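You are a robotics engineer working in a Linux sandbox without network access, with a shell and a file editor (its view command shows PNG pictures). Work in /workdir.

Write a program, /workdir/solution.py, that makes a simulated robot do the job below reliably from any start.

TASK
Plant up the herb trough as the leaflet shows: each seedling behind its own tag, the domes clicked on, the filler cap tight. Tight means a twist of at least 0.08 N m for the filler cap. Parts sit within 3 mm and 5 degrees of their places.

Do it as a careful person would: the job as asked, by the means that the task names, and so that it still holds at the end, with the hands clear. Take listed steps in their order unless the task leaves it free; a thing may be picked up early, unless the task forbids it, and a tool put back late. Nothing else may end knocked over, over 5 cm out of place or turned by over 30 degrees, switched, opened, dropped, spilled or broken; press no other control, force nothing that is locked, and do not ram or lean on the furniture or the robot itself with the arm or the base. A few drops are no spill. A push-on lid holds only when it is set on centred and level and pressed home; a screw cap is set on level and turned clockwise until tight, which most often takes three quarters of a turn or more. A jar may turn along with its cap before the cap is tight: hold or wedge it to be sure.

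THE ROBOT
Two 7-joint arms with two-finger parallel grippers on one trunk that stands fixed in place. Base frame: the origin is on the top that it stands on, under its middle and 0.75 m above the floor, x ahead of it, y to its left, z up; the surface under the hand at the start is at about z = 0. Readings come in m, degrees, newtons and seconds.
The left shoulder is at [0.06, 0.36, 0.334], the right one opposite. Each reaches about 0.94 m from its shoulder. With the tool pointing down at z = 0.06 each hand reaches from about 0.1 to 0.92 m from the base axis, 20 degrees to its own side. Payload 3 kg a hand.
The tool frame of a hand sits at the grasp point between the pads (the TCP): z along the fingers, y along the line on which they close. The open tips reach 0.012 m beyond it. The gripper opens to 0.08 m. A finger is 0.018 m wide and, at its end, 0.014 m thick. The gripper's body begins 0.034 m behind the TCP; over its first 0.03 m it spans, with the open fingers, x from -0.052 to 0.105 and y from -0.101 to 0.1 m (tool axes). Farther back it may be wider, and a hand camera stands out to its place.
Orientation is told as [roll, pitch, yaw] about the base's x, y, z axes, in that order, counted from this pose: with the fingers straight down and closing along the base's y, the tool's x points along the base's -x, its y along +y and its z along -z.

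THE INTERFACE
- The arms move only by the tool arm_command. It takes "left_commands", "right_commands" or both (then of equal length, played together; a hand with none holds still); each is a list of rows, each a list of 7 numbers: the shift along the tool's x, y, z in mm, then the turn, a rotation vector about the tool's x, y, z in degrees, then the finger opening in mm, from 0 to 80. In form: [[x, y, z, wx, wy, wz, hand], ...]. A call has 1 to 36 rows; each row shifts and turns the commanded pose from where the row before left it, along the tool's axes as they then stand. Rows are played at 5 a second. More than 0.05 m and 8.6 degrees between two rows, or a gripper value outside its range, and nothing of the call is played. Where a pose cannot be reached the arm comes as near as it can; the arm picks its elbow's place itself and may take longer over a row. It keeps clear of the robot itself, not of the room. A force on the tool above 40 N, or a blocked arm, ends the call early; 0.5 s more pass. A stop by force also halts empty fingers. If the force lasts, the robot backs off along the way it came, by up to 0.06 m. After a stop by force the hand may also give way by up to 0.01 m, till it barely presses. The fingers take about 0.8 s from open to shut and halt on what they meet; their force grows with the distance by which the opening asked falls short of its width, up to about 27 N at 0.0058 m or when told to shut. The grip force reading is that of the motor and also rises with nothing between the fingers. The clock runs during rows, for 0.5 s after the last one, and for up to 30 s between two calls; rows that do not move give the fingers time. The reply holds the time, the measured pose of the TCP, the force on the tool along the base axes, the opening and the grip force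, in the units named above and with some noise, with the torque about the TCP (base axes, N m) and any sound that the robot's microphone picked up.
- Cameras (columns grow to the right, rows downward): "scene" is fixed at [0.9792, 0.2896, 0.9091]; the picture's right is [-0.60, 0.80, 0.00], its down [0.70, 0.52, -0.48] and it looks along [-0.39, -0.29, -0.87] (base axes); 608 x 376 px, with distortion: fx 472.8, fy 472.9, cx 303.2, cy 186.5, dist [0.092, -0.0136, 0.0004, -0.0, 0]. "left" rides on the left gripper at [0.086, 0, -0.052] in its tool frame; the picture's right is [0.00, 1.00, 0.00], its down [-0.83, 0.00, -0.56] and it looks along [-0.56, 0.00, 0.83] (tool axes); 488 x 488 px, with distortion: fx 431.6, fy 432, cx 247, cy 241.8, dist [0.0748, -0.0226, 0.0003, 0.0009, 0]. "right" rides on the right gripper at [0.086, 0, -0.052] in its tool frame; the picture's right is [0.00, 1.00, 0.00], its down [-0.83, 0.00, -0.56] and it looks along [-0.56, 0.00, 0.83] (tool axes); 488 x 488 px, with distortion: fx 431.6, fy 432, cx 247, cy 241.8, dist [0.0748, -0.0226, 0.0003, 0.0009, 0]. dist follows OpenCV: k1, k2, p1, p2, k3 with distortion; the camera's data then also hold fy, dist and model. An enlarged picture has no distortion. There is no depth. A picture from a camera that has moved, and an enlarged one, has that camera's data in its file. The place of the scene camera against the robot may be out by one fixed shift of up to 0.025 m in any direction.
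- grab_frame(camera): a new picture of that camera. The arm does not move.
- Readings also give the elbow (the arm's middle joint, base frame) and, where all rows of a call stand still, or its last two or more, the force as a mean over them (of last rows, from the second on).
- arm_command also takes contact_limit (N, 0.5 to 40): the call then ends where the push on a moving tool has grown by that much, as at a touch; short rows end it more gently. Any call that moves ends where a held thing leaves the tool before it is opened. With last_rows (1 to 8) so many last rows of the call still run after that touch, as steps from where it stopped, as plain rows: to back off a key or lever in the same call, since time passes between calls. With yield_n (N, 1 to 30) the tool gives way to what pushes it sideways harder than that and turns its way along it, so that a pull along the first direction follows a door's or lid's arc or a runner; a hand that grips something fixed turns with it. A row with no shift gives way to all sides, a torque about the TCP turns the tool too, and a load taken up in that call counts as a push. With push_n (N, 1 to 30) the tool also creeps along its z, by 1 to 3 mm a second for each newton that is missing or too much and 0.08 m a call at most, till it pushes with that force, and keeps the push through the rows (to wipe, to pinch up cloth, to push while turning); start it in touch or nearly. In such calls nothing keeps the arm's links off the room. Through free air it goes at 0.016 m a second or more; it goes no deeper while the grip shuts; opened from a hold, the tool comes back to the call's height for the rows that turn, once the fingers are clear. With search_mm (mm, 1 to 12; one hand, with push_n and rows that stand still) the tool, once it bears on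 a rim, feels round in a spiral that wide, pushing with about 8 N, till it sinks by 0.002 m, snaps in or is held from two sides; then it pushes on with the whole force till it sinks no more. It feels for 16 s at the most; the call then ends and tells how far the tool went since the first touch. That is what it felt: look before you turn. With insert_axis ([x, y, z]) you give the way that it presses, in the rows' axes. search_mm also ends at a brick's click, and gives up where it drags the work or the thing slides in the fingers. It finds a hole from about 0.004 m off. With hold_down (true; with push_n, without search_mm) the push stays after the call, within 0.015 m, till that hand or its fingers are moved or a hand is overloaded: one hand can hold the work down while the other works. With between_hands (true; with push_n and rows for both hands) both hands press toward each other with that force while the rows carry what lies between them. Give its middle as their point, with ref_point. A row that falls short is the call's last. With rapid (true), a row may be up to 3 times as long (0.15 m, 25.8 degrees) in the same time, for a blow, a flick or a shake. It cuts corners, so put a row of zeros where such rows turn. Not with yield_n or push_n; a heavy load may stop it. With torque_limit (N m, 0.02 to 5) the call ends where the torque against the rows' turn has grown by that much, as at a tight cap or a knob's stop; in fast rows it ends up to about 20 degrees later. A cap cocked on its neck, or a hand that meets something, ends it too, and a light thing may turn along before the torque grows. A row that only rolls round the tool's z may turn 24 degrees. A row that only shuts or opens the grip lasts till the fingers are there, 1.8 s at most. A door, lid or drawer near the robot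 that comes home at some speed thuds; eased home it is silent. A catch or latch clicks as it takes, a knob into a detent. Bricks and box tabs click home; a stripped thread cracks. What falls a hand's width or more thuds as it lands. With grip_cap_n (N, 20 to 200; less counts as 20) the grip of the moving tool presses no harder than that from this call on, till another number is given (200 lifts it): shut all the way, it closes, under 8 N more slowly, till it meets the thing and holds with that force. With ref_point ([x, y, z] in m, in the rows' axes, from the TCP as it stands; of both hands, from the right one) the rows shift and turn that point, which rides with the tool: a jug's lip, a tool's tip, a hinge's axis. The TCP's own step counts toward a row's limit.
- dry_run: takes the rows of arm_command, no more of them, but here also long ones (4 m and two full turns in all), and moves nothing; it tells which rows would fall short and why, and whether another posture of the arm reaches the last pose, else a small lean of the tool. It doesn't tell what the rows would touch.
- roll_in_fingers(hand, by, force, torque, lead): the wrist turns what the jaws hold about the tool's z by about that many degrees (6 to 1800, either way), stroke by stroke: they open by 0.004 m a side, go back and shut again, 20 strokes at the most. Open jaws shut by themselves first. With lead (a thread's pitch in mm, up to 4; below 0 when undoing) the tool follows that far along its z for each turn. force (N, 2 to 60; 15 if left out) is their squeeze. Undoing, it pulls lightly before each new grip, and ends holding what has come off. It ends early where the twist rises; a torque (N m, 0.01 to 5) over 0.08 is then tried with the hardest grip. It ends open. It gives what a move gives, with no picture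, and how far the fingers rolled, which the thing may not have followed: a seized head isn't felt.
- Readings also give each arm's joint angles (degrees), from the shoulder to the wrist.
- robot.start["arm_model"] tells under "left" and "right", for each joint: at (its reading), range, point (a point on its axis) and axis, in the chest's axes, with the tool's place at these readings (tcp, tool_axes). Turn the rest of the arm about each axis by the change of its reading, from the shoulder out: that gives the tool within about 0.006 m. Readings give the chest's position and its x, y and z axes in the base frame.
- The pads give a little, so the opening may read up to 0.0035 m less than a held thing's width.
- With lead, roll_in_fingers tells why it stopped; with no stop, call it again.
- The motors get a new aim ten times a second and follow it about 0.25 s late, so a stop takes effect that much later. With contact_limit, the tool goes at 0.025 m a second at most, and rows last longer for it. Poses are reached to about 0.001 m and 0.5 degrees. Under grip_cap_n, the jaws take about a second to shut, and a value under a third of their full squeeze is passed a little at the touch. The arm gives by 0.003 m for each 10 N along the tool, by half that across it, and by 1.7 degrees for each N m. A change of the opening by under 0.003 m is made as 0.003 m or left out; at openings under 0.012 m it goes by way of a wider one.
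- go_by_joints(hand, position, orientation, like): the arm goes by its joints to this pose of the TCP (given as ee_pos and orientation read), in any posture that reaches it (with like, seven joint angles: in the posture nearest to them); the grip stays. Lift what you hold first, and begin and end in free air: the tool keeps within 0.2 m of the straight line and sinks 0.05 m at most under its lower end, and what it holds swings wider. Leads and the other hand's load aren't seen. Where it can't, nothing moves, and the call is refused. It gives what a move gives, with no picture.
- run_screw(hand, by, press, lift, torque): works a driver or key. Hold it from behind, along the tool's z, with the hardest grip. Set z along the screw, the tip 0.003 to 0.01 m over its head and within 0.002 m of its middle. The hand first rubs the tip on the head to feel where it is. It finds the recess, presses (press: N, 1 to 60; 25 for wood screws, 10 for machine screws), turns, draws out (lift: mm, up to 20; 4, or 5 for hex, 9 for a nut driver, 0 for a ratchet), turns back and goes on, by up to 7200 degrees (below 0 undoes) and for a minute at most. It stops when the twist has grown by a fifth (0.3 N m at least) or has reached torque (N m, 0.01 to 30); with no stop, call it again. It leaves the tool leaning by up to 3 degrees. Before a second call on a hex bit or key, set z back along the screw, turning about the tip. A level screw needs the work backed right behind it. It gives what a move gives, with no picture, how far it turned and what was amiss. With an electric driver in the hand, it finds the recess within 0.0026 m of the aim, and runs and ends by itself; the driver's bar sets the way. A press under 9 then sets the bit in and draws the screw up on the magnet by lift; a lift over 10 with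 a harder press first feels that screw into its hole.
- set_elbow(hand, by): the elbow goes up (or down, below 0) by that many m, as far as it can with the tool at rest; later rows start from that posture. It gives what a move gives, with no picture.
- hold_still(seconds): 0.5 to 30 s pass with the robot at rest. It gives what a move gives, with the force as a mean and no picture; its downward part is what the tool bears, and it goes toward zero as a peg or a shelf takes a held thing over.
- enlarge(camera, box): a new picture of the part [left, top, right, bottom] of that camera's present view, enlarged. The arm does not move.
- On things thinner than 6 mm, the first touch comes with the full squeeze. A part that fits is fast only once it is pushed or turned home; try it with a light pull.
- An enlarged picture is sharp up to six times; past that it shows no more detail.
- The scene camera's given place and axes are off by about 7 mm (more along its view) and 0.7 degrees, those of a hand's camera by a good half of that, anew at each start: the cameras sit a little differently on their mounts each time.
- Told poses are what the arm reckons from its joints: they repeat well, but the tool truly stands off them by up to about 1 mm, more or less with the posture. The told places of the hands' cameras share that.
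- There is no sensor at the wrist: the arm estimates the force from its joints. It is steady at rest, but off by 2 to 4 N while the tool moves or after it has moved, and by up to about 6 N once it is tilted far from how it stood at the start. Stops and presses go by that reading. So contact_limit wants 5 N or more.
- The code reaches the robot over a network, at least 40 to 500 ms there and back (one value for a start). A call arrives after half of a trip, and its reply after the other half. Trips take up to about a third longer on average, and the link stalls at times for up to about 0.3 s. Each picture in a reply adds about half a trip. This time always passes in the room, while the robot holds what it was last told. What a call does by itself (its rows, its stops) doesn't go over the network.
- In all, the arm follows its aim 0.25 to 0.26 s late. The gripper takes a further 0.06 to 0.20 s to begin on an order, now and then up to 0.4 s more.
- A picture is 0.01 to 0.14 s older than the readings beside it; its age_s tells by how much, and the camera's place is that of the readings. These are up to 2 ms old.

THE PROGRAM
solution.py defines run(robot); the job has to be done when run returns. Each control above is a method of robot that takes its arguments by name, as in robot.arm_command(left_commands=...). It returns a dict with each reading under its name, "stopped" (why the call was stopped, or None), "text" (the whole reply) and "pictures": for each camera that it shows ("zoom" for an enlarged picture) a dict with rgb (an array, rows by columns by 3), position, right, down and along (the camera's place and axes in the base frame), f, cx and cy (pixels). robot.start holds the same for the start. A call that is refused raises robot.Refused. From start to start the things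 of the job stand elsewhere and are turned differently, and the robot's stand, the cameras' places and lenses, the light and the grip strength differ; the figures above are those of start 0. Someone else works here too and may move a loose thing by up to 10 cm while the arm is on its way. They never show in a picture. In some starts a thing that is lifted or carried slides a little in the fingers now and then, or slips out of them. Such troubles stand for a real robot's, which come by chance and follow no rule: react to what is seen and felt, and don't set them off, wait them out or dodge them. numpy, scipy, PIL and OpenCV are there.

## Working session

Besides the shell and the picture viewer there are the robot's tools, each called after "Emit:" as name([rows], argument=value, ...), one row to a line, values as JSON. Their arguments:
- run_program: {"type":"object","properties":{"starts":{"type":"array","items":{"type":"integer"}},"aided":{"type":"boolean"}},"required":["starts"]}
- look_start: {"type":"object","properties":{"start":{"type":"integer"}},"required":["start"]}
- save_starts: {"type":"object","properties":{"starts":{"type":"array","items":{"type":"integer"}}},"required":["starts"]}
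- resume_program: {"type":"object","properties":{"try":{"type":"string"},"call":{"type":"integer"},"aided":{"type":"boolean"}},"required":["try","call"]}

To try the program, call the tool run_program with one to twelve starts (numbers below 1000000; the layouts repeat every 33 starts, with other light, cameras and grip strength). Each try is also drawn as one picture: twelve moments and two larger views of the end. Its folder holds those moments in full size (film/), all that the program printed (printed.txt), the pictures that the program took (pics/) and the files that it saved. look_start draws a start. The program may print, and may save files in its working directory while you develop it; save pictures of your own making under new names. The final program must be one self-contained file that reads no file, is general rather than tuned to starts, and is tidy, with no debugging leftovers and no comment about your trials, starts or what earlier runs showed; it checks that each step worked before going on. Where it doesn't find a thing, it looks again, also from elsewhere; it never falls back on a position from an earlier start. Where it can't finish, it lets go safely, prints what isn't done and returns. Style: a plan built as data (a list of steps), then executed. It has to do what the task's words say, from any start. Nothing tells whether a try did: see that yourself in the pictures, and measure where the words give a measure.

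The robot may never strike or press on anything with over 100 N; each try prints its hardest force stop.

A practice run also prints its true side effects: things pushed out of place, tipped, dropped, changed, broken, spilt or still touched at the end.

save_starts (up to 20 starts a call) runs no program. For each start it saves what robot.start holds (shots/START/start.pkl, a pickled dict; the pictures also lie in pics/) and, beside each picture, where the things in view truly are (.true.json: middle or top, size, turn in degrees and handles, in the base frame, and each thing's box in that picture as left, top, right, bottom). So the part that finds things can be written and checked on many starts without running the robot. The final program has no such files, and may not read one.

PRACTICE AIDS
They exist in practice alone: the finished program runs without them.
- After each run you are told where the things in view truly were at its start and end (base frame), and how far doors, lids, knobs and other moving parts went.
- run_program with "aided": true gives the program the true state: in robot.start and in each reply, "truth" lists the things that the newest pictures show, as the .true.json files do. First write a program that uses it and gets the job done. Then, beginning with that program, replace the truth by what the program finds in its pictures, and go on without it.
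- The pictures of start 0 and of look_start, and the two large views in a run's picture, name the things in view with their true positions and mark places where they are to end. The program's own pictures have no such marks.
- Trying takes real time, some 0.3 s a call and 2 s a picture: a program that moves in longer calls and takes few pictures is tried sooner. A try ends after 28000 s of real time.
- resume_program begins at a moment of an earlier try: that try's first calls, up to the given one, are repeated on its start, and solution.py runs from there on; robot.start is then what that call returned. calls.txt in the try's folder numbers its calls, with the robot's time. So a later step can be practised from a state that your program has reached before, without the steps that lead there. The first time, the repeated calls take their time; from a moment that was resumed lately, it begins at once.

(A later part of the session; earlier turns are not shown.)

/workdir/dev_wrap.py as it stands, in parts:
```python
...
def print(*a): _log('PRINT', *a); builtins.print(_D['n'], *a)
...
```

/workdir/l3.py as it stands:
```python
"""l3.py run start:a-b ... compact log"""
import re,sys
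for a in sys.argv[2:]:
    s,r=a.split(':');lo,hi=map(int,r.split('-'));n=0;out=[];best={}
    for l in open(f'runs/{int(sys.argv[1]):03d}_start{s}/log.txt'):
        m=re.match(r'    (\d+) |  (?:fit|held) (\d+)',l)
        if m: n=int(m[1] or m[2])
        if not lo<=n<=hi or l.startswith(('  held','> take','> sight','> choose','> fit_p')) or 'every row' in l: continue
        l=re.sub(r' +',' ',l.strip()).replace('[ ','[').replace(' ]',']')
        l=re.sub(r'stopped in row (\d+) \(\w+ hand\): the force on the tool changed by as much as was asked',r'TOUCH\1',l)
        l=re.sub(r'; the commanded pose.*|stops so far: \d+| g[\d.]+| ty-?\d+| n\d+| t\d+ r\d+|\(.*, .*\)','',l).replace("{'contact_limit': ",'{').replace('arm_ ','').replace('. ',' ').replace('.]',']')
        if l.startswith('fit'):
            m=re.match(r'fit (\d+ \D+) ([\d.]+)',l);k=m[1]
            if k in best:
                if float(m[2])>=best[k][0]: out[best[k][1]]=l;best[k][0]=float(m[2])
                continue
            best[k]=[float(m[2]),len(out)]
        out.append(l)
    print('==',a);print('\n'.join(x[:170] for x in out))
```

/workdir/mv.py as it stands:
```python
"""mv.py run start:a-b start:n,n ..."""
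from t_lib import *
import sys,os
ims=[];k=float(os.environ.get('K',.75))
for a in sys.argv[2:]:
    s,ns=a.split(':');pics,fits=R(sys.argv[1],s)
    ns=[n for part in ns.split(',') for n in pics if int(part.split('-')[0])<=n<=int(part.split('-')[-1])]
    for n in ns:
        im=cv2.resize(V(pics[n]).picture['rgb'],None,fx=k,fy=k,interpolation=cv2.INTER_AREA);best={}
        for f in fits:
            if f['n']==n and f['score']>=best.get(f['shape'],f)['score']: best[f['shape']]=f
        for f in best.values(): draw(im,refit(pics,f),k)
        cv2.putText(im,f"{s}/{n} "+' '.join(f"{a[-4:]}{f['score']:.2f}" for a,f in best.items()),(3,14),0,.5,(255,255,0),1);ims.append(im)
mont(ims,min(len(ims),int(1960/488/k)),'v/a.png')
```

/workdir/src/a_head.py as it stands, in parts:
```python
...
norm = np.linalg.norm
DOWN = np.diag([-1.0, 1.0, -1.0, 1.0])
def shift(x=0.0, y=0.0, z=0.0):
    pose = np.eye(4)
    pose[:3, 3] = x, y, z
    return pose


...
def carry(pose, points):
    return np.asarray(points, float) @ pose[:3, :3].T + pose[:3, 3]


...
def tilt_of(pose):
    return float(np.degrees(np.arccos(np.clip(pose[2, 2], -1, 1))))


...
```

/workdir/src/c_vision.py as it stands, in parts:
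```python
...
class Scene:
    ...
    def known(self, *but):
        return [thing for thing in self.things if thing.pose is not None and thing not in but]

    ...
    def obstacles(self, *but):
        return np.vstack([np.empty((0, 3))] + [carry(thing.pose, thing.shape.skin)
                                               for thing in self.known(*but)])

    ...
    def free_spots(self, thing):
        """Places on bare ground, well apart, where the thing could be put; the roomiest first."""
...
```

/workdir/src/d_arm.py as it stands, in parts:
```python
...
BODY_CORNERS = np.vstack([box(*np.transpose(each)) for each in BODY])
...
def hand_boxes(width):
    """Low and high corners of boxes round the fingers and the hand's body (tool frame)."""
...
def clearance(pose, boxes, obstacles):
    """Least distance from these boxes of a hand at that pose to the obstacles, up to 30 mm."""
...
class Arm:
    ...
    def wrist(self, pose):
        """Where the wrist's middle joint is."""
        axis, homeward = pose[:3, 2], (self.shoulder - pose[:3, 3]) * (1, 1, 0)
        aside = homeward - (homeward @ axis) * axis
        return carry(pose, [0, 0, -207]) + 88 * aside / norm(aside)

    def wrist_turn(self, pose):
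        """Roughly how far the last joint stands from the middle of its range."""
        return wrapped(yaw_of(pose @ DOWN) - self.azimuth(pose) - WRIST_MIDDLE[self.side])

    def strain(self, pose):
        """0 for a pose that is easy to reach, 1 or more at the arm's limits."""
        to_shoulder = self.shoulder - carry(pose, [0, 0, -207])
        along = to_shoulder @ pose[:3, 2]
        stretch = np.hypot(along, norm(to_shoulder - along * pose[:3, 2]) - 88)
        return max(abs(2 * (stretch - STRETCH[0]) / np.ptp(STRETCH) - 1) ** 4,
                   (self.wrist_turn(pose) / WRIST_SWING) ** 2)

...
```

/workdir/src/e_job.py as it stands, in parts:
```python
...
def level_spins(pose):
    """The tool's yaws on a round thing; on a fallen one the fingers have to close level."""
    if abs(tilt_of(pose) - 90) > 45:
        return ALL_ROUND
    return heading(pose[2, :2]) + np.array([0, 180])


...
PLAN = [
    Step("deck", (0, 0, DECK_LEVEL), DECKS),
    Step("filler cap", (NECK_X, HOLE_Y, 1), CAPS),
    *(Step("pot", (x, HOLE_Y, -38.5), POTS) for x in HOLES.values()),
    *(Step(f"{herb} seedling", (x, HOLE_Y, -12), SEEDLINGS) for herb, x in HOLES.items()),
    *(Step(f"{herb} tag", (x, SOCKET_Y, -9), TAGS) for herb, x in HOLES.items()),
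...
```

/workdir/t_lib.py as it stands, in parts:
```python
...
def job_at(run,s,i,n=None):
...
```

Emit:
run_program(starts=[1,2,6,8,10,16,17,20], aided=true)

```text
start 1: the program ran to its end; ended at 846 s after 393 calls; force stops 0; side effects: none; picture: runs/033_start1/film.png
truly, at the start (base frame, m): herb trough middle [0.511, -0.012, 0.031], turned 94.0 degrees; pot deck middle [0.495, -0.427, 0.025], turned 17.0 degrees; wick pot middle [0.666, -0.019, 0.027], turned -61.0 degrees; basil seedling middle [0.539, 0.303, 0.036], turned 81.0 degrees; basil tag middle [0.632, 0.374, 0.025], turned 81.0 degrees; wick pot middle [0.535, -0.285, 0.032], turned 95.0 degrees; chive seedling middle [0.546, 0.395, 0.038], turned -113.0 degrees; chive tag middle [0.605, 0.206, 0.025], turned 81.0 degrees; wick pot middle [0.449, -0.279, 0.032], turned 68.0 degrees; red kale seedling middle [0.526, 0.219, 0.035], turned 81.0 degrees; red kale tag middle [0.618, 0.29, 0.025], turned 81.0 degrees; filler cap middle [0.529, -0.217, 0.013], turned 95.0 degrees; clear dome middle [0.432, 0.234, 0.047], turned 81.0 degrees; clear dome middle [0.445, 0.318, 0.047], turned 81.0 degrees; clear dome middle [0.459, 0.402, 0.047], turned 81.0 degrees; parts tray middle [0.529, 0.304, 0.012], turned 81.0 degrees
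truly, at the end (base frame, m): herb trough middle [0.511, -0.012, 0.031], turned 95.0 degrees; pot deck middle [0.512, -0.012, 0.067], turned 95.0 degrees; wick pot middle [0.511, -0.102, 0.048], turned -80.0 degrees; basil seedling middle [0.539, 0.303, 0.036], turned 81.0 degrees; basil tag middle [0.632, 0.374, 0.025], turned 81.0 degrees; wick pot middle [0.5, 0.037, 0.048], turned -133.0 degrees; chive seedling middle [0.546, 0.395, 0.038], turned -113.0 degrees; chive tag middle [0.605, 0.206, 0.025], turned 81.0 degrees; wick pot middle [0.506, -0.033, 0.048], turned -161.0 degrees; red kale seedling middle [0.526, 0.219, 0.035], turned 81.0 degrees; red kale tag middle [0.618, 0.29, 0.025], turned 81.0 degrees; filler cap middle [0.495, 0.095, 0.069], turned -98.0 degrees; clear dome middle [0.432, 0.234, 0.047], turned 81.0 degrees; clear dome middle [0.445, 0.318, 0.047], turned 81.0 degrees; clear dome middle [0.459, 0.402, 0.047], turned 81.0 degrees; orange walking shorts middle [0.259, 0.672, 0.028], its own corners (two of the hem, then the upper outer ends) [[0.222, 0.696, 0.001], [0.229, 0.602, 0.001], [0.215, 0.589, 0.044], [0.194, 0.715, 0.011]], the middle of its top edge [0.249, 0.589, 0.051], 22% lying open
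74 filler cap: DEV DROP 0.17
119 filler cap: stopped in row 3 (right hand): the arm was blocked (forearm on something outside); the commanded pose is now the measured one
220 pot: the pot is not where it was
244 pot: DEV DROP 0.51
293 pot: DEV DROP 0.14
309 pot: the fingers did not close on the pot
324 pot: the fingers did not close on the pot
365 pot: DEV DROP 0.35
393 All done.

start 2: the program ran to its end; ended at 565 s after 241 calls; force stops 0; side effects: none; picture: runs/033_start2/film.png
truly, at the start (base frame, m): herb trough middle [0.494, -0.006, 0.031], turned 97.0 degrees; pot deck middle [0.473, -0.361, 0.024], turned -83.0 degrees; wick pot middle [0.68, -0.277, 0.032], turned -96.0 degrees; basil seedling middle [0.498, 0.3, 0.036], turned 93.0 degrees; basil tag middle [0.574, 0.388, 0.025], turned 93.0 degrees; wick pot middle [0.567, -0.268, 0.032], turned 97.0 degrees; chive seedling middle [0.494, 0.384, 0.038], turned 93.0 degrees; chive tag middle [0.582, 0.218, 0.025], turned 93.0 degrees; wick pot middle [0.372, -0.133, 0.027], turned -108.0 degrees; red kale seedling middle [0.502, 0.215, 0.035], turned 93.0 degrees; red kale tag middle [0.578, 0.303, 0.025], turned 93.0 degrees; filler cap middle [0.558, -0.199, 0.013], turned 97.0 degrees; clear dome middle [0.407, 0.21, 0.047], turned 93.0 degrees; clear dome middle [0.403, 0.295, 0.047], turned 93.0 degrees; clear dome middle [0.4, 0.38, 0.047], turned 93.0 degrees; parts tray middle [0.488, 0.299, 0.012], turned 93.0 degrees
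truly, at the end (base frame, m): herb trough middle [0.494, -0.006, 0.031], turned 97.0 degrees; pot deck middle [0.494, -0.005, 0.067], turned 97.0 degrees; wick pot middle [0.479, 0.044, 0.048], turned -38.0 degrees; basil seedling middle [0.498, 0.3, 0.036], turned 93.0 degrees; basil tag middle [0.574, 0.388, 0.025], turned 93.0 degrees; wick pot middle [0.488, -0.025, 0.048], turned 123.0 degrees; chive seedling middle [0.494, 0.384, 0.038], turned 93.0 degrees; chive tag middle [0.582, 0.218, 0.025], turned 93.0 degrees; wick pot middle [0.497, -0.095, 0.048], turned 169.0 degrees; red kale seedling middle [0.502, 0.215, 0.035], turned 93.0 degrees; red kale tag middle [0.578, 0.303, 0.025], turned 93.0 degrees; filler cap middle [0.472, 0.101, 0.069], turned -66.0 degrees; clear dome middle [0.407, 0.21, 0.047], turned 93.0 degrees; clear dome middle [0.403, 0.295, 0.047], turned 93.0 degrees; clear dome middle [0.4, 0.38, 0.047], turned 93.0 degrees; folded shorts middle [0.435, 0.703, 0.024], turned 98.0 degrees
82 filler cap: DEV DROP 0.78
128 pot: DEV DROP 0.80
170 pot: DEV DROP 0.87
212 pot: DEV DROP 0.78
241 All done.

start 6: the program ran to its end; ended at 634 s after 253 calls; force stops 0; side effects: herb pot2 is still touched; picture: runs/033_start6/film.png
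truly, at the start (base frame, m): herb trough middle [0.51, -0.076, 0.031], turned 84.0 degrees; pot deck middle [0.559, -0.531, 0.023], turned 174.0 degrees; wick pot middle [0.672, -0.204, 0.027], turned 4.0 degrees; basil seedling middle [0.597, 0.227, 0.036], turned 81.0 degrees; basil tag middle [0.689, 0.299, 0.025], turned 81.0 degrees; wick pot middle [0.519, -0.362, 0.032], turned 86.0 degrees; chive seedling middle [0.61, 0.311, 0.038], turned 81.0 degrees; chive tag middle [0.664, 0.131, 0.025], turned 81.0 degrees; wick pot middle [0.407, -0.324, 0.032], turned -120.0 degrees; red kale seedling middle [0.567, 0.133, 0.035], turned 48.0 degrees; red kale tag middle [0.676, 0.215, 0.025], turned 81.0 degrees; filler cap middle [0.523, -0.293, 0.013], turned 86.0 degrees; clear dome middle [0.491, 0.157, 0.047], turned 81.0 degrees; clear dome middle [0.503, 0.241, 0.047], turned 81.0 degrees; clear dome middle [0.516, 0.325, 0.047], turned 81.0 degrees; parts tray middle [0.587, 0.229, 0.012], turned 81.0 degrees
truly, at the end (base frame, m): herb trough middle [0.51, -0.076, 0.031], turned 84.0 degrees; pot deck middle [0.51, -0.077, 0.067], turned 84.0 degrees; wick pot middle [0.586, -0.232, 0.027], turned -94.0 degrees; basil seedling middle [0.597, 0.227, 0.036], turned 81.0 degrees; basil tag middle [0.689, 0.299, 0.025], turned 81.0 degrees; wick pot middle [0.492, -0.165, 0.048], turned 104.0 degrees; chive seedling middle [0.61, 0.311, 0.038], turned 81.0 degrees; chive tag middle [0.664, 0.131, 0.025], turned 81.0 degrees; wick pot middle [0.4, 0.557, 0.331], turned 84.0 degrees; red kale seedling middle [0.567, 0.133, 0.035], turned 48.0 degrees; red kale tag middle [0.676, 0.215, 0.025], turned 81.0 degrees; filler cap middle [0.514, 0.032,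 0.069], turned -114.0 degrees; clear dome middle [0.491, 0.157, 0.047], turned 81.0 degrees; clear dome middle [0.503, 0.241, 0.047], turned 81.0 degrees; clear dome middle [0.516, 0.325, 0.047], turned 81.0 degrees; orange walking shorts middle [0.336, 0.619, 0.028], its own corners (two of the hem, then the upper outer ends) [[0.302, 0.646, 0.001], [0.3, 0.552, 0.001], [0.285, 0.54, 0.044], [0.276, 0.668, 0.011]], the middle of its top edge [0.319, 0.538, 0.051], 22% lying open
48 deck: DEV DROP 0.29
103 filler cap: DEV DROP 0.11
169 pot: DEV DROP 0.38
212 pot: DEV DROP 0.34
246 pot: the place for the pot is out of reach
248 pot: the place for the pot is out of reach
249 pot: the place for the pot is out of reach
253 Not done: pot, pot, basil seedling, chive seedling, red kale seedling, basil tag, chive tag, red kale tag, dome, dome, dome

start 8: the program ran to its end; ended at 1204 s after 520 calls; force stops 0; side effects: none; picture: runs/033_start8/film.png
truly, at the start (base frame, m): herb trough middle [0.544, -0.035, 0.031], turned 80.0 degrees; pot deck middle [0.442, -0.47, 0.023], turned -162.0 degrees; wick pot middle [0.627, -0.305, 0.032], turned -111.0 degrees; basil seedling middle [0.566, 0.293, 0.036], turned 93.0 degrees; basil tag middle [0.642, 0.381, 0.025], turned 93.0 degrees; wick pot middle [0.532, -0.309, 0.032], turned 82.0 degrees; chive seedling middle [0.562, 0.378, 0.038], turned 93.0 degrees; chive tag middle [0.649, 0.211, 0.025], turned 93.0 degrees; wick pot middle [0.443, -0.296, 0.032], turned 82.0 degrees; red kale seedling middle [0.569, 0.208, 0.035], turned 93.0 degrees; red kale tag middle [0.646, 0.296, 0.025], turned 93.0 degrees; filler cap middle [0.542, -0.24, 0.013], turned 82.0 degrees; clear dome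 middle [0.475, 0.204, 0.047], turned 93.0 degrees; clear dome middle [0.471, 0.289, 0.047], turned 93.0 degrees; clear dome middle [0.467, 0.373, 0.047], turned 93.0 degrees; herb trough leaflet middle [0.231, -0.054, 0.133], turned 80.0 degrees
truly, at the end (base frame, m): herb trough middle [0.544, -0.035, 0.031], turned 80.0 degrees; pot deck middle [0.543, -0.036, 0.067], turned 80.0 degrees; wick pot middle [0.543, 0.015, 0.048], turned -58.0 degrees; basil seedling middle [0.604, 0.222, 0.022], turned 58.0 degrees; wick pot middle [0.519, -0.123, 0.048], turned 103.0 degrees; chive seedling middle [0.53, -0.054, 0.081], turned 180.0 degrees; chive tag middle [0.65, 0.211, 0.025], turned 83.0 degrees; wick pot middle [0.531, -0.054, 0.048], turned 123.0 degrees; red kale seedling middle [0.543, 0.015, 0.078], turned -76.0 degrees; filler cap middle [0.542, -0.24, 0.013], turned 82.0 degrees; clear dome middle [0.463, 0.203, 0.047], turned 94.0 degrees; clear dome middle [0.56, 0.341, 0.047], turned 144.0 degrees; clear dome middle [0.467, 0.373, 0.047], turned 93.0 degrees; orange walking shorts middle [0.29, 0.642, 0.028], its own corners (two of the hem, then the upper outer ends) [[0.254, 0.667, 0.001], [0.258, 0.573, 0.001], [0.244, 0.56, 0.044], [0.227, 0.688, 0.011]], the middle of its top edge [0.278, 0.56, 0.051], 22% lying open; folded shorts middle [0.566, 0.667, 0.024], turned 88.0 degrees; folded shorts middle [0.586, 0.681, 0.008], turned 86.0 degrees
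143 basil seedling: DEV DROP 0.10
191 basil seedling: the basil seedling is not to be seen
215 basil seedling: the basil seedling is not where it was
266 basil seedling: the basil seedling is not where it was
267 FAILED 5
289 chive seedling: DEV DROP 0.14
391 red kale seedling: DEV DROP 0.33
520 All done.

start 10: the program ran to its end; ended at 876 s after 423 calls; force stops 0; side effects: none; picture: runs/033_start10/film.png
truly, at the start (base frame, m): herb trough middle [0.556, -0.093, 0.031], turned 87.0 degrees; pot deck middle [0.623, -0.528, 0.024], turned 171.0 degrees; wick pot middle [0.722, -0.229, 0.027], turned -58.0 degrees; basil seedling middle [0.56, 0.242, 0.036], turned 105.0 degrees; basil tag middle [0.616, 0.344, 0.025], turned 105.0 degrees; wick pot middle [0.564, -0.375, 0.032], turned 102.0 degrees; chive seedling middle [0.54, 0.305, 0.038], turned -130.0 degrees; chive tag middle [0.659, 0.18, 0.025], turned 105.0 degrees; wick pot middle [0.452, -0.408, 0.032], turned 161.0 degrees; red kale seedling middle [0.594, 0.146, 0.035], turned -3.0 degrees; red kale tag middle [0.637, 0.262, 0.025], turned 105.0 degrees; filler cap middle [0.549, -0.307, 0.013], turned 102.0 degrees; clear dome middle [0.489, 0.135, 0.047], turned 105.0 degrees; clear dome middle [0.468, 0.218, 0.047], turned 105.0 degrees; clear dome middle [0.446, 0.3, 0.047], turned 105.0 degrees; parts tray middle [0.55, 0.239, 0.012], turned 105.0 degrees
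truly, at the end (base frame, m): herb trough middle [0.556, -0.093, 0.031], turned 87.0 degrees; pot deck middle [0.555, -0.092, 0.067], turned 87.0 degrees; wick pot middle [0.542, -0.181, 0.048], turned -29.0 degrees; basil seedling middle [0.673, -0.047, 0.016], turned 151.0 degrees; basil tag middle [0.615, 0.344, 0.025], turned 105.0 degrees; wick pot middle [0.546, -0.112, 0.048], turned 117.0 degrees; chive seedling middle [0.368, 0.063, 0.017], turned -7.0 degrees; chive tag middle [0.657, 0.18, 0.025], turned 105.0 degrees; wick pot middle [0.55, -0.042, 0.048], turned -142.0 degrees; red kale seedling middle [0.549, -0.042, 0.078], turned 111.0 degrees; red kale tag middle [0.637, 0.262, 0.025], turned 105.0 degrees; filler cap middle [0.549, -0.307, 0.013], turned 102.0 degrees; clear dome middle [0.54, 0.32, 0.047], turned 123.0 degrees; clear dome middle [0.467, 0.218, 0.047], turned 105.0 degrees; clear dome middle [0.446, 0.3, 0.047], turned 105.0 degrees; orange walking shorts middle [0.261, 0.567, 0.028], its own corners (two of the hem, then the upper outer ends) [[0.223, 0.589, 0.001], [0.234, 0.495, 0.001], [0.22, 0.482, 0.044], [0.194, 0.607, 0.011]], the middle of its top edge [0.254, 0.483, 0.051], 22% lying open
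155 basil seedling: DEV DROP 0.80
163 basil seedling: the basil seedling is out of reach
168 basil seedling: the basil seedling is out of reach
173 basil seedling: the basil seedling is out of reach
174 FAILED 5
196 chive seedling: DEV DROP 0.64
208 chive seedling: the chive seedling is out of reach
215 chive seedling: the chive seedling is out of reach
222 chive seedling: the chive seedling is out of reach
223 FAILED 6
243 red kale seedling: DEV DROP 0.66
282 red kale seedling: the red kale seedling is not where it was
321 red kale seedling: the red kale seedling has slipped out of the fingers
423 All done.

start 16: the program ran to its end; ended at 811 s after 341 calls; force stops 0; side effects: none; picture: runs/033_start16/film.png
truly, at the start (base frame, m): herb trough middle [0.525, 0.012, 0.031], turned 85.0 degrees; pot deck middle [0.464, -0.424, 0.025], turned -159.0 degrees; wick pot middle [0.631, -0.28, 0.032], turned 89.0 degrees; basil seedling middle [0.508, 0.329, 0.036], turned 86.0 degrees; basil tag middle [0.594, 0.409, 0.025], turned 86.0 degrees; wick pot middle [0.541, -0.279, 0.032], turned 89.0 degrees; chive seedling middle [0.514, 0.414, 0.038], turned 86.0 degrees; chive tag middle [0.582, 0.239, 0.025], turned 86.0 degrees; wick pot middle [0.656, -0.066, 0.027], turned 76.0 degrees; red kale seedling middle [0.502, 0.263, 0.035], turned -145.0 degrees; red kale tag middle [0.588, 0.324, 0.025], turned 86.0 degrees; filler cap middle [0.542, -0.21, 0.013], turned 89.0 degrees; clear dome middle [0.408, 0.251, 0.047], turned 86.0 degrees; clear dome middle [0.413, 0.336, 0.047], turned 86.0 degrees; clear dome middle [0.419, 0.421, 0.047], turned 86.0 degrees; folded shorts middle [0.481, 0.713, 0.024], turned 94.0 degrees
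truly, at the end (base frame, m): herb trough middle [0.525, 0.012, 0.031], turned 85.0 degrees; pot deck middle [0.525, 0.012, 0.067], turned 86.0 degrees; wick pot middle [0.631, -0.28, 0.032], turned 89.0 degrees; basil seedling middle [0.38, 0.161, 0.031], turned 80.0 degrees; basil tag middle [0.555, -0.081, 0.07], turned 87.0 degrees; wick pot middle [0.541, -0.279, 0.032], turned 89.0 degrees; chive seedling middle [0.514, 0.415, 0.038], turned 86.0 degrees; chive tag middle [0.555, 0.138, 0.063], turned 91.0 degrees; wick pot middle [0.656, -0.066, 0.027], turned 76.0 degrees; red kale seedling middle [0.38, 0.061, 0.03], turned -103.0 degrees; red kale tag middle [0.567, 0.059, 0.07], turned 85.0 degrees; filler cap middle [0.542, -0.21, 0.013], turned 89.0 degrees; clear dome middle [0.407, 0.252, 0.047], turned 86.0 degrees; clear dome middle [0.413, 0.336, 0.047], turned 86.0 degrees; clear dome middle [0.419, 0.421, 0.047], turned 86.0 degrees; folded shorts middle [0.481, 0.713, 0.024], turned 94.0 degrees
76 basil tag: DEV DROP 0.21
165 chive tag: DEV DROP 0.43
171 chive tag: the chive tag is out of reach
176 chive tag: the chive tag is out of reach
181 chive tag: the chive tag is out of reach
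182 FAILED 9
198 red kale tag: DEV DROP 0.31
223 red kale tag: the red kale seedling has slipped out of the fingers
295 red kale tag: the hand met something on its way to the red kale tag
341 All done.

start 17: the program ran to its end; ended at 1028 s after 439 calls; force stops 0; side effects: none; picture: runs/033_start17/film.png
truly, at the start (base frame, m): herb trough middle [0.526, -0.058, 0.031], turned 76.0 degrees; pot deck middle [0.466, -0.509, 0.023], turned -178.0 degrees; wick pot middle [0.416, -0.342, 0.032], turned -125.0 degrees; basil seedling middle [0.583, 0.267, 0.036], turned 85.0 degrees; basil tag middle [0.67, 0.345, 0.025], turned 85.0 degrees; wick pot middle [0.504, -0.338, 0.032], turned 89.0 degrees; chive seedling middle [0.602, 0.357, 0.038], turned 142.0 degrees; chive tag middle [0.655, 0.176, 0.025], turned 85.0 degrees; wick pot middle [0.713, -0.105, 0.027], turned 128.0 degrees; red kale seedling middle [0.575, 0.183, 0.035], turned 85.0 degrees; red kale tag middle [0.663, 0.26, 0.025], turned 85.0 degrees; filler cap middle [0.505, -0.269, 0.013], turned 89.0 degrees; clear dome middle [0.481, 0.191, 0.047], turned 85.0 degrees; clear dome middle [0.488, 0.276, 0.047], turned 85.0 degrees; clear dome middle [0.496, 0.36, 0.047], turned 85.0 degrees; parts tray middle [0.573, 0.268, 0.012], turned 85.0 degrees
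truly, at the end (base frame, m): herb trough middle [0.521, -0.068, 0.031], turned 76.0 degrees; pot deck middle [0.521, -0.068, 0.067], turned 75.0 degrees; wick pot middle [0.416, -0.342, 0.032], turned -125.0 degrees; basil seedling middle [0.583, 0.267, 0.036], turned 85.0 degrees; basil tag middle [0.509, -0.112, 0.063], turned -84.0 degrees; wick pot middle [0.504, -0.338, 0.032], turned 89.0 degrees; chive seedling middle [0.602, 0.357, 0.038], turned 142.0 degrees; chive tag middle [0.552, -0.097, 0.07], turned 76.0 degrees; wick pot middle [0.713, -0.105, 0.027], turned 128.0 degrees; red kale seedling middle [0.576, 0.183, 0.035], turned 85.0 degrees; red kale tag middle [0.603, 0.078, 0.015], turned 76.0 degrees; filler cap middle [0.505, -0.269, 0.013], turned 89.0 degrees; clear dome middle [0.481, 0.191, 0.047], turned 85.0 degrees; clear dome middle [0.488, 0.276, 0.047], turned 85.0 degrees; clear dome middle [0.496, 0.36, 0.047], turned 85.0 degrees; orange walking shorts middle [0.342, 0.636, 0.028], its own corners (two of the hem, then the upper outer ends) [[0.308, 0.663, 0.001], [0.306, 0.569, 0.001], [0.291, 0.557, 0.044], [0.282, 0.685, 0.011]], the middle of its top edge [0.325, 0.555, 0.051], 22% lying open
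70 basil tag: DEV DROP 0.86
95 basil tag: the basil tag is out of reach
100 basil tag: the basil tag is out of reach
105 basil tag: the basil tag is out of reach
106 FAILED 8
123 chive tag: DEV DROP 0.95
141 chive tag: the fingers did not close on the chive tag
185 red kale tag: DEV DROP 0.66
213 red kale tag: the red kale tag did not go down into its seat
221 red kale tag: the red kale tag did not go down into its seat
229 red kale tag: the red kale tag did not go down into its seat
236 red kale tag: the red kale tag did not go down into its seat
327 red kale tag: the red kale tag is not to be seen
437 red kale tag: the red kale tag is not to be seen
437 FAILED 10
439 All done.

start 20: the program ran to its end; ended at 624 s after 299 calls; force stops 0; side effects: none; picture: runs/033_start20/film.png
truly, at the start (base frame, m): herb trough middle [0.542, -0.095, 0.031], turned 104.0 degrees; pot deck middle [0.585, -0.526, 0.024], turned 9.0 degrees; wick pot middle [0.685, -0.226, 0.027], turned -44.0 degrees; basil seedling middle [0.553, 0.246, 0.036], turned 86.0 degrees; basil tag middle [0.638, 0.326, 0.025], turned 86.0 degrees; wick pot middle [0.569, -0.377, 0.032], turned 94.0 degrees; chive seedling middle [0.565, 0.348, 0.038], turned -177.0 degrees; chive tag middle [0.627, 0.156, 0.025], turned 86.0 degrees; wick pot middle [0.383, -0.36, 0.027], turned 100.0 degrees; red kale seedling middle [0.547, 0.161, 0.035], turned 86.0 degrees; red kale tag middle [0.632, 0.241, 0.025], turned 86.0 degrees; filler cap middle [0.564, -0.308, 0.013], turned 94.0 degrees; clear dome middle [0.452, 0.167, 0.047], turned 86.0 degrees; clear dome middle [0.458, 0.252, 0.047], turned 86.0 degrees; clear dome middle [0.463, 0.336, 0.047], turned 86.0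 degrees; parts tray middle [0.543, 0.246, 0.012], turned 86.0 degrees
truly, at the end (base frame, m): herb trough middle [0.542, -0.095, 0.031], turned 104.0 degrees; pot deck middle [0.541, -0.096, 0.067], turned 104.0 degrees; wick pot middle [0.554, -0.186, 0.048], turned -16.0 degrees; basil seedling middle [0.553, 0.246, 0.036], turned 86.0 degrees; basil tag middle [0.638, 0.326, 0.025], turned 86.0 degrees; wick pot middle [0.537, -0.118, 0.048], turned 123.0 degrees; chive seedling middle [0.565, 0.348, 0.038], turned -177.0 degrees; chive tag middle [0.627, 0.156, 0.025], turned 86.0 degrees; wick pot middle [0.521, -0.05, 0.048], turned 36.0 degrees; red kale seedling middle [0.547, 0.161, 0.035], turned 86.0 degrees; red kale tag middle [0.632, 0.241, 0.025], turned 86.0 degrees; filler cap middle [0.564, -0.308, 0.013], turned 94.0 degrees; clear dome middle [0.554, -0.186, 0.105], turned 67.0 degrees; clear dome middle [0.537, -0.118, 0.105], turned 83.0 degrees; clear dome middle [0.521, -0.05, 0.105], turned -24.0 degrees; folded shorts middle [0.525, 0.617, 0.024], turned 92.0 degrees
150 dome: DEV DROP 0.64
174 dome: the dome did not go down into its seat
183 dome: the dome did not go down into its seat
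190 dome: the dome did not go down into its seat
219 dome: DEV DROP 0.67
267 dome: DEV DROP 0.88
299 All done.
```

```bash
cd /workdir && for a in 10:155-163 10:196-208 16:165-171 17:70-95 8:143-216; do python l3.py 33 $a | grep -v "^[0-9]* [lr] \|^fit [0-9]* deck" | cut -c1-150 | awk '!s[substr($0,5)]++' | head -14; done; python mv.py 33 10:161,202 16:171 17:76,95 8:149,151,153,215 17:191
```

```text
== 10:155-163
PRINT basil seedling: DEV DROP 0.80
> recover
fit 157 pinched 0.34 0.89 [542 -152.6 140.4] y77.6 l[0.2 0.3] d [-0.9 -0.3 0.2] ERR [-130.8 -105.7 155.9] tt90
SAVE c159
scene basil seedling [658.5 -73.9 14.5] y151.2 l[-78.9 43.3]
> make_room basil seedling
PRINT basil seedling: the basil seedling is out of reach
== 10:196-208
PRINT chive seedling: DEV DROP 0.64
> recover
fit 198 pinched 0.28 0.80 [546 -15.9 149] y-81.1 l[-0 0.1] d [0.6 -0.3 0.9] ERR [-126.9 31.1 164.5] tt90
SAVE c201
scene chive seedling None
missing ['chive seedling']
scene trough [564.3 -86.7 -14.9] y87.1 l[-0 0]
scene chive seedling [365 29.8 17.2] y173.6 l[-90.2 10.1]
> make_room chive seedling
PRINT chive seedling: the chive seedling is out of reach
== 16:165-171
PRINT chive tag: DEV DROP 0.43
> recover
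fit 167 chive tag 0.30 0.53 [574 140.5 124.2] y86.0 l[-0 -0] d [-1.4 0.1 -2.9] ERR [19 2.6 80.2] tt90
SAVE c169
scene chive tag [573.4 138.4 58.1] y-98.5 l[2.8 -76.9]
scene chive tag [583.3 238 6] y86.3 l[-0 0]
> make_room chive tag
PRINT chive tag: the chive tag is out of reach
== 17:70-95
PRINT basil tag: DEV DROP 0.86
> recover
fit 72 basil tag 0.17 0.46 [544.4 -147.6 142.7] y76.3 l[-0.1 -1] d [1.9 -0.4 -0.1] ERR [31 -42.6 98.7] tt90
SAVE c75
scene basil tag None
scene basil tag [669.7 343.8 6] y85.0 l[-0 0]
missing ['basil tag']
scene trough [531.3 -60.3 -14.9] y76.5 l[-0 -0]
scene basil tag [496.9 -107 58.6] y99.7 l[-7.2 64.3]
> make_room basil tag
PRINT basil tag: the basil tag is out of reach
== 8:143-216
PRINT basil seedling: DEV DROP 0.10
> recover
fit 145 pinched 0.14 0.82 [538.8 309.4 173.8] y-34.8 l[28 41.2] d [-0.9 -0.3 -0.2] ERR [-3.3 -82.2 156.2] tt0
SAVE c148
scene basil seedling None
missing ['basil seedling']
scene trough [548.5 -35.8 -15.6] y80.4 l[-0 -0]
scene basil seedling [603.8 175.2 26.1] y-171.2 l[-90.1 -14.3]
scene basil seedling [603.8 175.2 27.1] y-171.8 l[-91.5 -13.7]
PRINT basil seedling: the basil seedling is not to be seen
SAVE c194
scene basil seedling [603.9 175.2 26.8] y-171.5 l[-91.3 -14]
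scene basil seedling [605.9 165.6 22.2] y-172.7 l[-87.8 -10.8]
```

View /workdir/v/a.png

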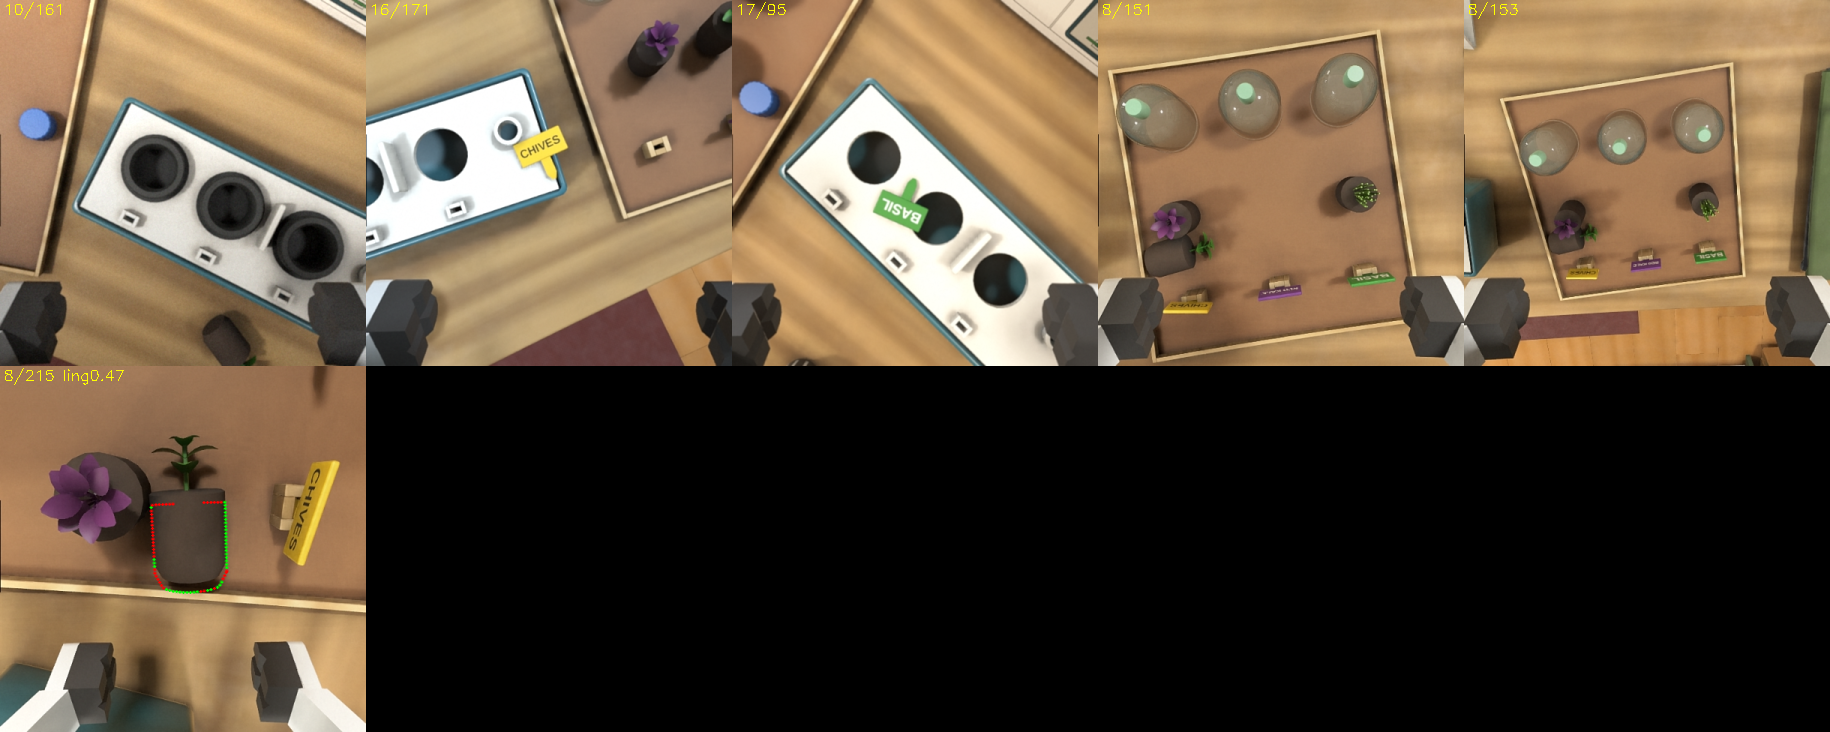

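```bash
cd /workdir && cat > t_why.py <<'EOF'
from t_lib import *
import sys
def why(job,thing,hold,pose=None,op=0):
    pose=thing.pose if pose is None else pose;rows=[]
    for arm,lean in itertools.product(job.arms,hold.leans):
        for spin in hold.spins or level_spins(pose):
            tool=pose@hold.tool(spin,lean);tilt=tilt_of(tool@DOWN)
            if tilt>80: continue
            rooms=[(min(clearance(p,hand_boxes(hold.openings[op]),carry(o.pose,o.shape.skin)) for p in (tool, tool @ shift(z=-25), tool @ shift(z=-55), shift(z=40) @ tool)),o.kind.name) for o in job.scene.known(thing)]
            r=min(rooms)
            print(f"   {arm.side} at{hold.at[2]} lean{lean} strain{arm.strain(tool):.2f} wt{arm.wrist_turn(tool):.0f} tilt{tilt:.0f} low{carry(tool, BODY_CORNERS)[:, 2].min():.0f} room{r[0]:.1f} {r[1]} wr{norm(job.scene.obstacles(thing)-arm.wrist(tool),axis=1).min():.0f}")
if __name__=='__main__':
  for s,c,n,nm in ((10,'c166',166,'basil seedling'),(10,'c211',211,'chive seedling'),(16,'c174',174,'chive tag'),(17,'c98',98,'basil tag')):
    c=min((f.split('state')[1][:-4] for f in glob.glob(f'runs/033_start{s}/statec*')),key=lambda x:abs(int(x[1:])-n))
    job=job_at(33,s,c);thing=[t for t in job.scene.things if t.kind.name==nm][0];h=[p for p in PLAN if p.part==nm][0].handling
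    print(s,c,nm,thing.pose[:3,3],tilt_of(thing.pose),[p[:2,3] for p in job.scene.free_spots(thing)])
    for hold in [h.passing]+list(h.shifting[:1] if 'tag' in nm else []): why(job,thing,hold)
EOF
python t_why.py; sed -n '/SAVE c159/,/out of reach/p' runs/033_start10/log.txt | cut -c1-260 | grep -v "^> choose"
```

```text
10 c166 basil seedling [658.25 -73.63  15.33] 91.92380551023041 [array([ 660., -380.]), array([ 700., -200.]), array([ 400., -240.]), array([ 400., -180.]), array([ 700., -140.]), array([ 640., -320.])]
   left at8 lean-105 strain0.88 wt141 tilt13 low35 room-16.0 deck wr146
   left at8 lean-125 strain0.88 wt141 tilt33 low-5 room-21.4 deck wr122
   right at8 lean-105 strain0.02 wt-10 tilt13 low35 room-16.0 deck wr130
   right at8 lean-125 strain0.00 wt-10 tilt33 low-5 room-21.4 deck wr80
10 c212 chive seedling [364.41  30.16  17.24] 91.78960762221311 [array([ 400., -240.]), array([ 400., -180.]), array([420.,   0.]), array([ 400., -120.]), array([420., -60.]), array([560., 240.])]
   left at8 lean-105 strain1.35 wt174 tilt13 low36 room-20.4 leaflet wr28
   left at8 lean-125 strain1.35 wt175 tilt33 low-4 room-20.6 leaflet wr20
   right at8 lean-105 strain0.01 wt-15 tilt13 low36 room-20.4 leaflet wr41
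   right at8 lean-125 strain0.03 wt-14 tilt33 low-4 room-20.6 leaflet wr19
16 c174 chive tag [573.36 138.42  58.14] 76.92670426416176 [array([ 360., -100.]), array([380.,  60.]), array([360., -40.]), array([380., 120.]), array([400.,   0.]), array([340.,  20.])]
   left at-3 lean-90 strain0.54 wt-110 tilt17 low77 room-6.7 trough wr220
   right at-3 lean-90 strain0.37 wt92 tilt17 low77 room-6.7 trough wr192
   left at19 lean-90 strain0.53 wt-109 tilt17 low82 room-5.8 trough wr225
   left at19 lean90 strain0.22 wt71 tilt17 low82 room-5.8 trough wr225
   right at19 lean-90 strain0.36 wt90 tilt17 low82 room-5.8 trough wr196
   right at19 lean90 strain0.36 wt-90 tilt17 low82 room-5.8 trough wr196
17 c98 basil tag [ 496.37 -106.86   54.6 ] 68.85409555126014 [array([700.,  20.]), array([400.,  20.]), array([420.,  80.]), array([380., -80.]), array([ 640., -180.]), array([ 360., -180.])]
   left at-3 lean-90 strain0.44 wt100 tilt21 low64 room-6.6 deck wr131
   right at-3 lean-90 strain0.20 wt-67 tilt21 low64 room-6.6 deck wr128
   left at19 lean-90 strain0.43 wt98 tilt21 low72 room-1.1 deck wr151
   left at19 lean90 strain0.30 wt-82 tilt21 low96 room-1.1 deck wr151
   right at19 lean-90 strain0.19 wt-66 tilt21 low72 room-1.1 deck wr149
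   right at19 lean90 strain0.58 wt114 tilt21 low96 room-1.1 deck wr149
SAVE c159
> fit_part basil seedling(-90.0, 8.0, -12) t339 r530
    160 arm_ r 6  [ 581.  -136.2  236.1] [ 0.2 34.5 23.7] F [-1.6  1.3 -0.5] w80.0 g0.0 
> take_in t341 r532
  scene basil seedling [658.5 -73.9  14.5] y151.2 l[-78.9  43.3]
    162 arm_ r 7  [658.1 -73.6 238.7] [-0.3 24.1 25.2] F [-1.8  0.3 -0.4] w80.0 g0.0 
> take_in t347 r541
> make_room basil seedling t347 r542
PRINT basil seedling: the basil seedling is out of reach
```

```bash
cd /workdir && f(){ python l3.py 33 $1 | grep -v "^fit [0-9]* deck\|^> set_in\|^SAVE\|^missing" | sed 's/ F \[[^]]*\]//;s/ d \[[^]]*\]//' | cut -c1-140; }; f 17:192-214; f 17:237-248 | grep -v "^[0-9]* [lr] "; f 16:217-223 | tail -4; f 10:312-321 | tail -7; f 20:151-174 | grep -v "^[0-9]* [lr] "
```

```text
== 17:192-214
192 l 23 [598.1 40.7 237.6] [0 24.3 -30.4] w80.0
scene red kale tag [595.7 44.1 61.1] y78.7 l[-1.3 0.3]
scene red kale tag [662.5 258.8 6] y85.0 l[-0 0]
194 l 23 [402.7 558.6 360.7] [-0.1 0.5 -0.3] w80.0
> pick right red kale tag at24 lean0
197 r 27 [599.3 45.7 155.6] [-0.1 1.2 78.4] w20.3
fit 198 red kale tag 0.97 1.00 [596 40.2 63.7] y79.1 l[-5.4 0.3] ERR [0 -2 2.6] tt0
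199 r 2 [596.2 49.8 155.9] [-1 4.9 79.1] w20.3
200 r 9 {8} [596.1 46.1 123.9] [-0.4 5.8 79.2] w20.3
fit 201 red kale tag 1.00 1.00 [594.7 35.2 67.3] y78.9 l[-10.9 1.3] ERR [-0.9 -5.2 6] tt0
202 r 6 {8} [594.7 41.8 102.6] [-0.7 10.5 78.6] w20.3
203 r 3 [594.7 41.7 102.5] [-0.7 10.5 78.6] w2.0
204 r 6 {30} [594.3 41.8 124.8] [-0.7 10.5 78.6] w2.0
205 r 3 [594.6 41.9 147.1] [-0.7 10.5 78.6] w2.0
fit 206 red kale tag 0.88 0.57 [593.7 35.9 111.9] y78.4 l[-10.5 1] ERR [-0.9 -5.6 5.6] tt1
207 r 7 [575.7 -19.9 129.3] [0.2 0.2 76.6] w2.0
fit 208 red kale tag 0.93 0.57 [575.3 -19.3 93.6] y76.3 l[-0.2 -0.3] ERR [-1.8 -6.2 4.6] tt10
209 r 3 [574.2 -19.9 109.6] [0.2 0.2 76.7] w2.0
fit 210 red kale tag 0.90 0.57 [574.1 -19.4 73.7] y76.4 l[-0.1 -0.3] ERR [-1 -6.3 4.7] tt10
211 r 14 {6} [574.6 -18.8 106.6] [0.1 -0.3 76.7] w2.0 TOUCH9
212 r 3 {'push_n': 10, 'search_mm': 4} [575.4 -18.4 100.8] [0.8 0.3 77.1] w2.0 the right tool went since the first touch: [0.0002, 0.0, -0.0
213 r 15 {14} [574.9 -19.5 100.8] [1.2 0.5 76.9] w2.0 TOUCH6
PRINT red kale tag: the red kale tag did not go down into its seat
214 r 3 [574.6 -19.3 127.8] [1.2 0.5 76.9] w2.0
== 17:237-248
fit 238 red kale tag 0.83 0.54 [570.1 -27.1 114.4] y75.6 l[0.9 -0.2] ERR [-1 -6.3 4.4] tt16
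> put_back right
> set_down right
fit 240 red kale tag 1.00 0.32 [596.9 44.7 98.1] y79.0 l[3.7 -1.1] ERR [-0.4 -1.6 2.1] tt4
fit 242 red kale tag 0.86 0.55 [594.7 35 77.7] y78.8 l[-10.8 0.8] ERR [-1.1 -5.5 5.4] tt4
222 l 3 [504 260 93] [0 19.9 -64.5] w31.2
fit 223 pinched 0.20 0.84 [503.3 262.2 48.4] y-64.6 l[0 -0.2] ERR [-0.8 -0.8 44.9] tt0
PRINT red kale tag: the red kale seedling has slipped out of the fingers
> recover
317 r 1 [636.1 195.2 27.2] [-0.2 -15.9 110.8] w31.8
318 r 3 [636.1 195.2 27.2] [-0.2 -15.9 110.8] w31.8
319 r 6 {30} [636.3 194.7 48.8] [-0.2 -15.9 110.8] w31.2
320 r 3 [635.8 194.7 71.9] [-0.3 -16 110.8] w31.0
fit 321 pinched 0.39 0.93 [641.7 181 67] y110.3 l[-97.4 -36.8] ERR [34.9 14.6 37.4] tt90
PRINT red kale seedling: the red kale seedling has slipped out of the fingers
> recover
== 20:151-174
fit 152 knob 0.41 0.36 [532.5 -112.7 164.9] y63.8 l[0.6 0] ERR [-1.5 17.8 97.2] tt16
scene dome [538.5 -116.3 62.1] y-1.9 l[19.3 -6.3]
> pick right dome at72 lean0
fit 160 dome 0.93 0.94 [539.8 -114.3 68.7] y58.1 l[18.8 -6.5] ERR [1.2 3.4 -1.4] tt16
fit 163 dome 0.91 0.96 [539.9 -115.5 69.3] y57.2 l[18.6 -6.9] ERR [1.1 2.3 -0.9] tt16
fit 168 dome 0.87 0.58 [540.1 -116.6 114.4] y58.0 l[17.7 -7] ERR [1.1 1.8 -0.5] tt16
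fit 170 knob 1.00 0.43 [553.9 -186.1 140.6] y58.4 l[0.4 -0] ERR [0.9 1.7 -2.1] tt3
fit 170 pot 1.00 0.58 [554.8 -185.4 21.2] y103.4 l[0 0] ERR [-0.2 0.6 -0.3] tt0
fit 172 knob 1.00 0.43 [554.6 -185.2 120.7] y58.4 l[0.4 -0.1] ERR [0.6 1.5 -1] tt3
fit 172 pot 0.99 0.51 [554.7 -185.6 21.3] y103.4 l[0 -0] ERR [-0.3 0.4 -0.2] tt0
PRINT dome: the dome did not go down into its seat
```

```bash
cd /workdir && f(){ python l3.py 33 $1 | grep -v "^fit [0-9]* deck\|^> set_in\|^SAVE\|^missing" | sed 's/ F \[[^]]*\]//;s/ d \[[^]]*\]//' | cut -c1-140; }; f 1:75-119 | grep -v "^[0-9]* [lr] "; f 1:116-119; f 1:120-219 | grep "^>\|scene";  f 1:294-309 | tail -9;  f 6:213-246 | grep -v "^[0-9]* [lr] "| tail -12
```

```text
== 1:75-119
fit 76 filler cap 0.00 0.30 [524.7 -224.2 164.4] y72.7 l[-39.4 11.9] ERR [22.2 57.8 150.5] tt90
scene filler cap [495.1 -280.3 21.3] y112.2 l[-33.8 88.5]
> make_room filler cap
> pick right pot at45.5 lean0
fit 86 pot 0.91 0.93 [535.2 -286.6 5.5] y-17.1 l[-0.2 0.4] ERR [0.4 -0.5 -0] tt0
fit 88 pot 0.86 0.92 [535.6 -286.1 5.4] y-9.7 l[0.5 0.6] ERR [0.9 -0.4 -0.1] tt0
fit 93 pot 0.69 0.89 [536.2 -285.5 51.2] y-11.9 l[0.1 -0.2] ERR [0.1 0.5 0.7] tt0
> set_down right
fit 95 pot 0.71 0.90 [520.7 -360 39.7] y29.9 l[-0.1 -0.4] ERR [0.5 0 0.2] tt1
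fit 97 pot 0.68 0.90 [520.5 -360.2 14.7] y29.9 l[-0.2 -0] ERR [0.5 0.9 0.2] tt0
scene pot [519.9 -362.3 4.3] y32.7 l[-1.3 -0.3]
> make_room filler cap
> pick right filler cap at-1 lean90
fit 107 filler cap 1.00 0.73 [496.4 -282.2 19.3] y22.4 l[-33.3 80.6] ERR [-0.2 -0.2 -0.3] tt90
fit 110 filler cap 1.00 0.43 [496.2 -282 20.8] y19.5 l[-32.5 90.1] ERR [-0.3 -0.3 -0] tt90
fit 116 filler cap 1.00 0.40 [497 -280.8 62.6] y19.0 l[-28.2 81.1] ERR [0.5 0.8 -0.8] tt90
> set_down right
fit 118 filler cap 1.00 0.40 [366.7 -164.2 54.6] y150.4 l[-44.7 -78.3] ERR [-0.3 -0.2 -0.4] tt94
PRINT filler cap: stopped in row 3 (right hand): the arm was blocked (forearm on something outside)
> recover
== 1:116-119
fit 116 filler cap 1.00 0.40 [497 -280.8 62.6] y19.0 l[-28.2 81.1] ERR [0.5 0.8 -0.8] tt90
> set_down right
117 r 35 [360.4 -160.4 60.3] [0.1 10.1 150.2] w28.4
fit 118 filler cap 1.00 0.40 [366.7 -164.2 54.6] y150.4 l[-44.7 -78.3] ERR [-0.3 -0.2 -0.4] tt94
119 r 3 [360.4 -159.7 52.2] [0.1 10.1 150.3] w28.4 the right forearm leant on something, up to 31 N |  | stopped in row 3 (right hand): the 
PRINT filler cap: stopped in row 3 (right hand): the arm was blocked (forearm on something outside)
> recover
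> put_back right
> set_down right
> make_room filler cap
> pick right filler cap at-1 lean90
> set_down right
scene filler cap [369.6 -165.4 18.2] y150.4 l[-45.2 -79]
> pick right filler cap at0 lean110
> hand_over right
> put_back left
> set_down left
scene filler cap [360.8 -159.9 2.9] y148.6 l[0 -0]
> pick right filler cap at5.5 lean0
> check_seated right filler cap filler cap
> pick right pot at45.5 lean0
fit 303 pot 0.83 1.00 [460.2 -287.1 5.7] y89.8 l[-0.1 -0.2] ERR [0.1 -0.1 0.2] tt0
304 r 8 {8} [460.4 -287.4 87.1] [-0.2 0.3 89.5] w65.9 
fit 305 pot 0.57 1.00 [461.1 -284 -1.2] y89.0 l[-1.5 -0.4] ERR [0.9 3.7 -6.7] tt0
306 r 2 [461.4 -284.6 87.1] [-0.2 -0.2 89.5] w65.9 
307 r 8 {8} [461.6 -282.8 55.7] [-0.2 -0.2 89.5] w65.9 
308 r 3 [461.6 -282.7 55.8] [-0.2 -0.2 89.5] w54.4 
309 r 3 [461.6 -282.7 55.7] [-0.2 -0.2 89.5] w66.2 
PRINT pot: the fingers did not close on the pot
> recover
> pick right pot at9 lean90
fit 225 pot 0.87 1.00 [482.5 -448.4 19.5] y125.4 l[-57.1 -40.5] ERR [0.1 0.9 0.5] tt73
fit 228 pot 0.87 0.82 [482.4 -449.2 21.5] y124.5 l[-59.7 -41.6] ERR [-0.1 0.6 1.3] tt73
fit 233 pot 0.93 0.34 [482.2 -448.9 67] y124.7 l[-59.9 -42] ERR [-0.4 0.8 1.7] tt73
> hand_over right
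fit 235 pot 0.89 0.34 [520.1 -190 233.9] y89.7 l[-45.3 0.2] ERR [0.2 -0.2 1.6] tt45
fit 238 pot 0.83 0.92 [519.2 -190.2 232.3] y-1.2 l[-45.2 1.9] ERR [0 -0.4 -0] tt45
fit 240 pot 0.80 0.91 [519.4 -190 232.5] y-0.4 l[-44.9 1.3] ERR [-0 -0.3 0.3] tt45
fit 245 pot 0.74 0.92 [520 -189.8 232.4] y-0.5 l[-44.9 0.7] ERR [-0.7 -0.1 0.2] tt45
> put_back left
PRINT pot: the place for the pot is out of reach
> recover
```

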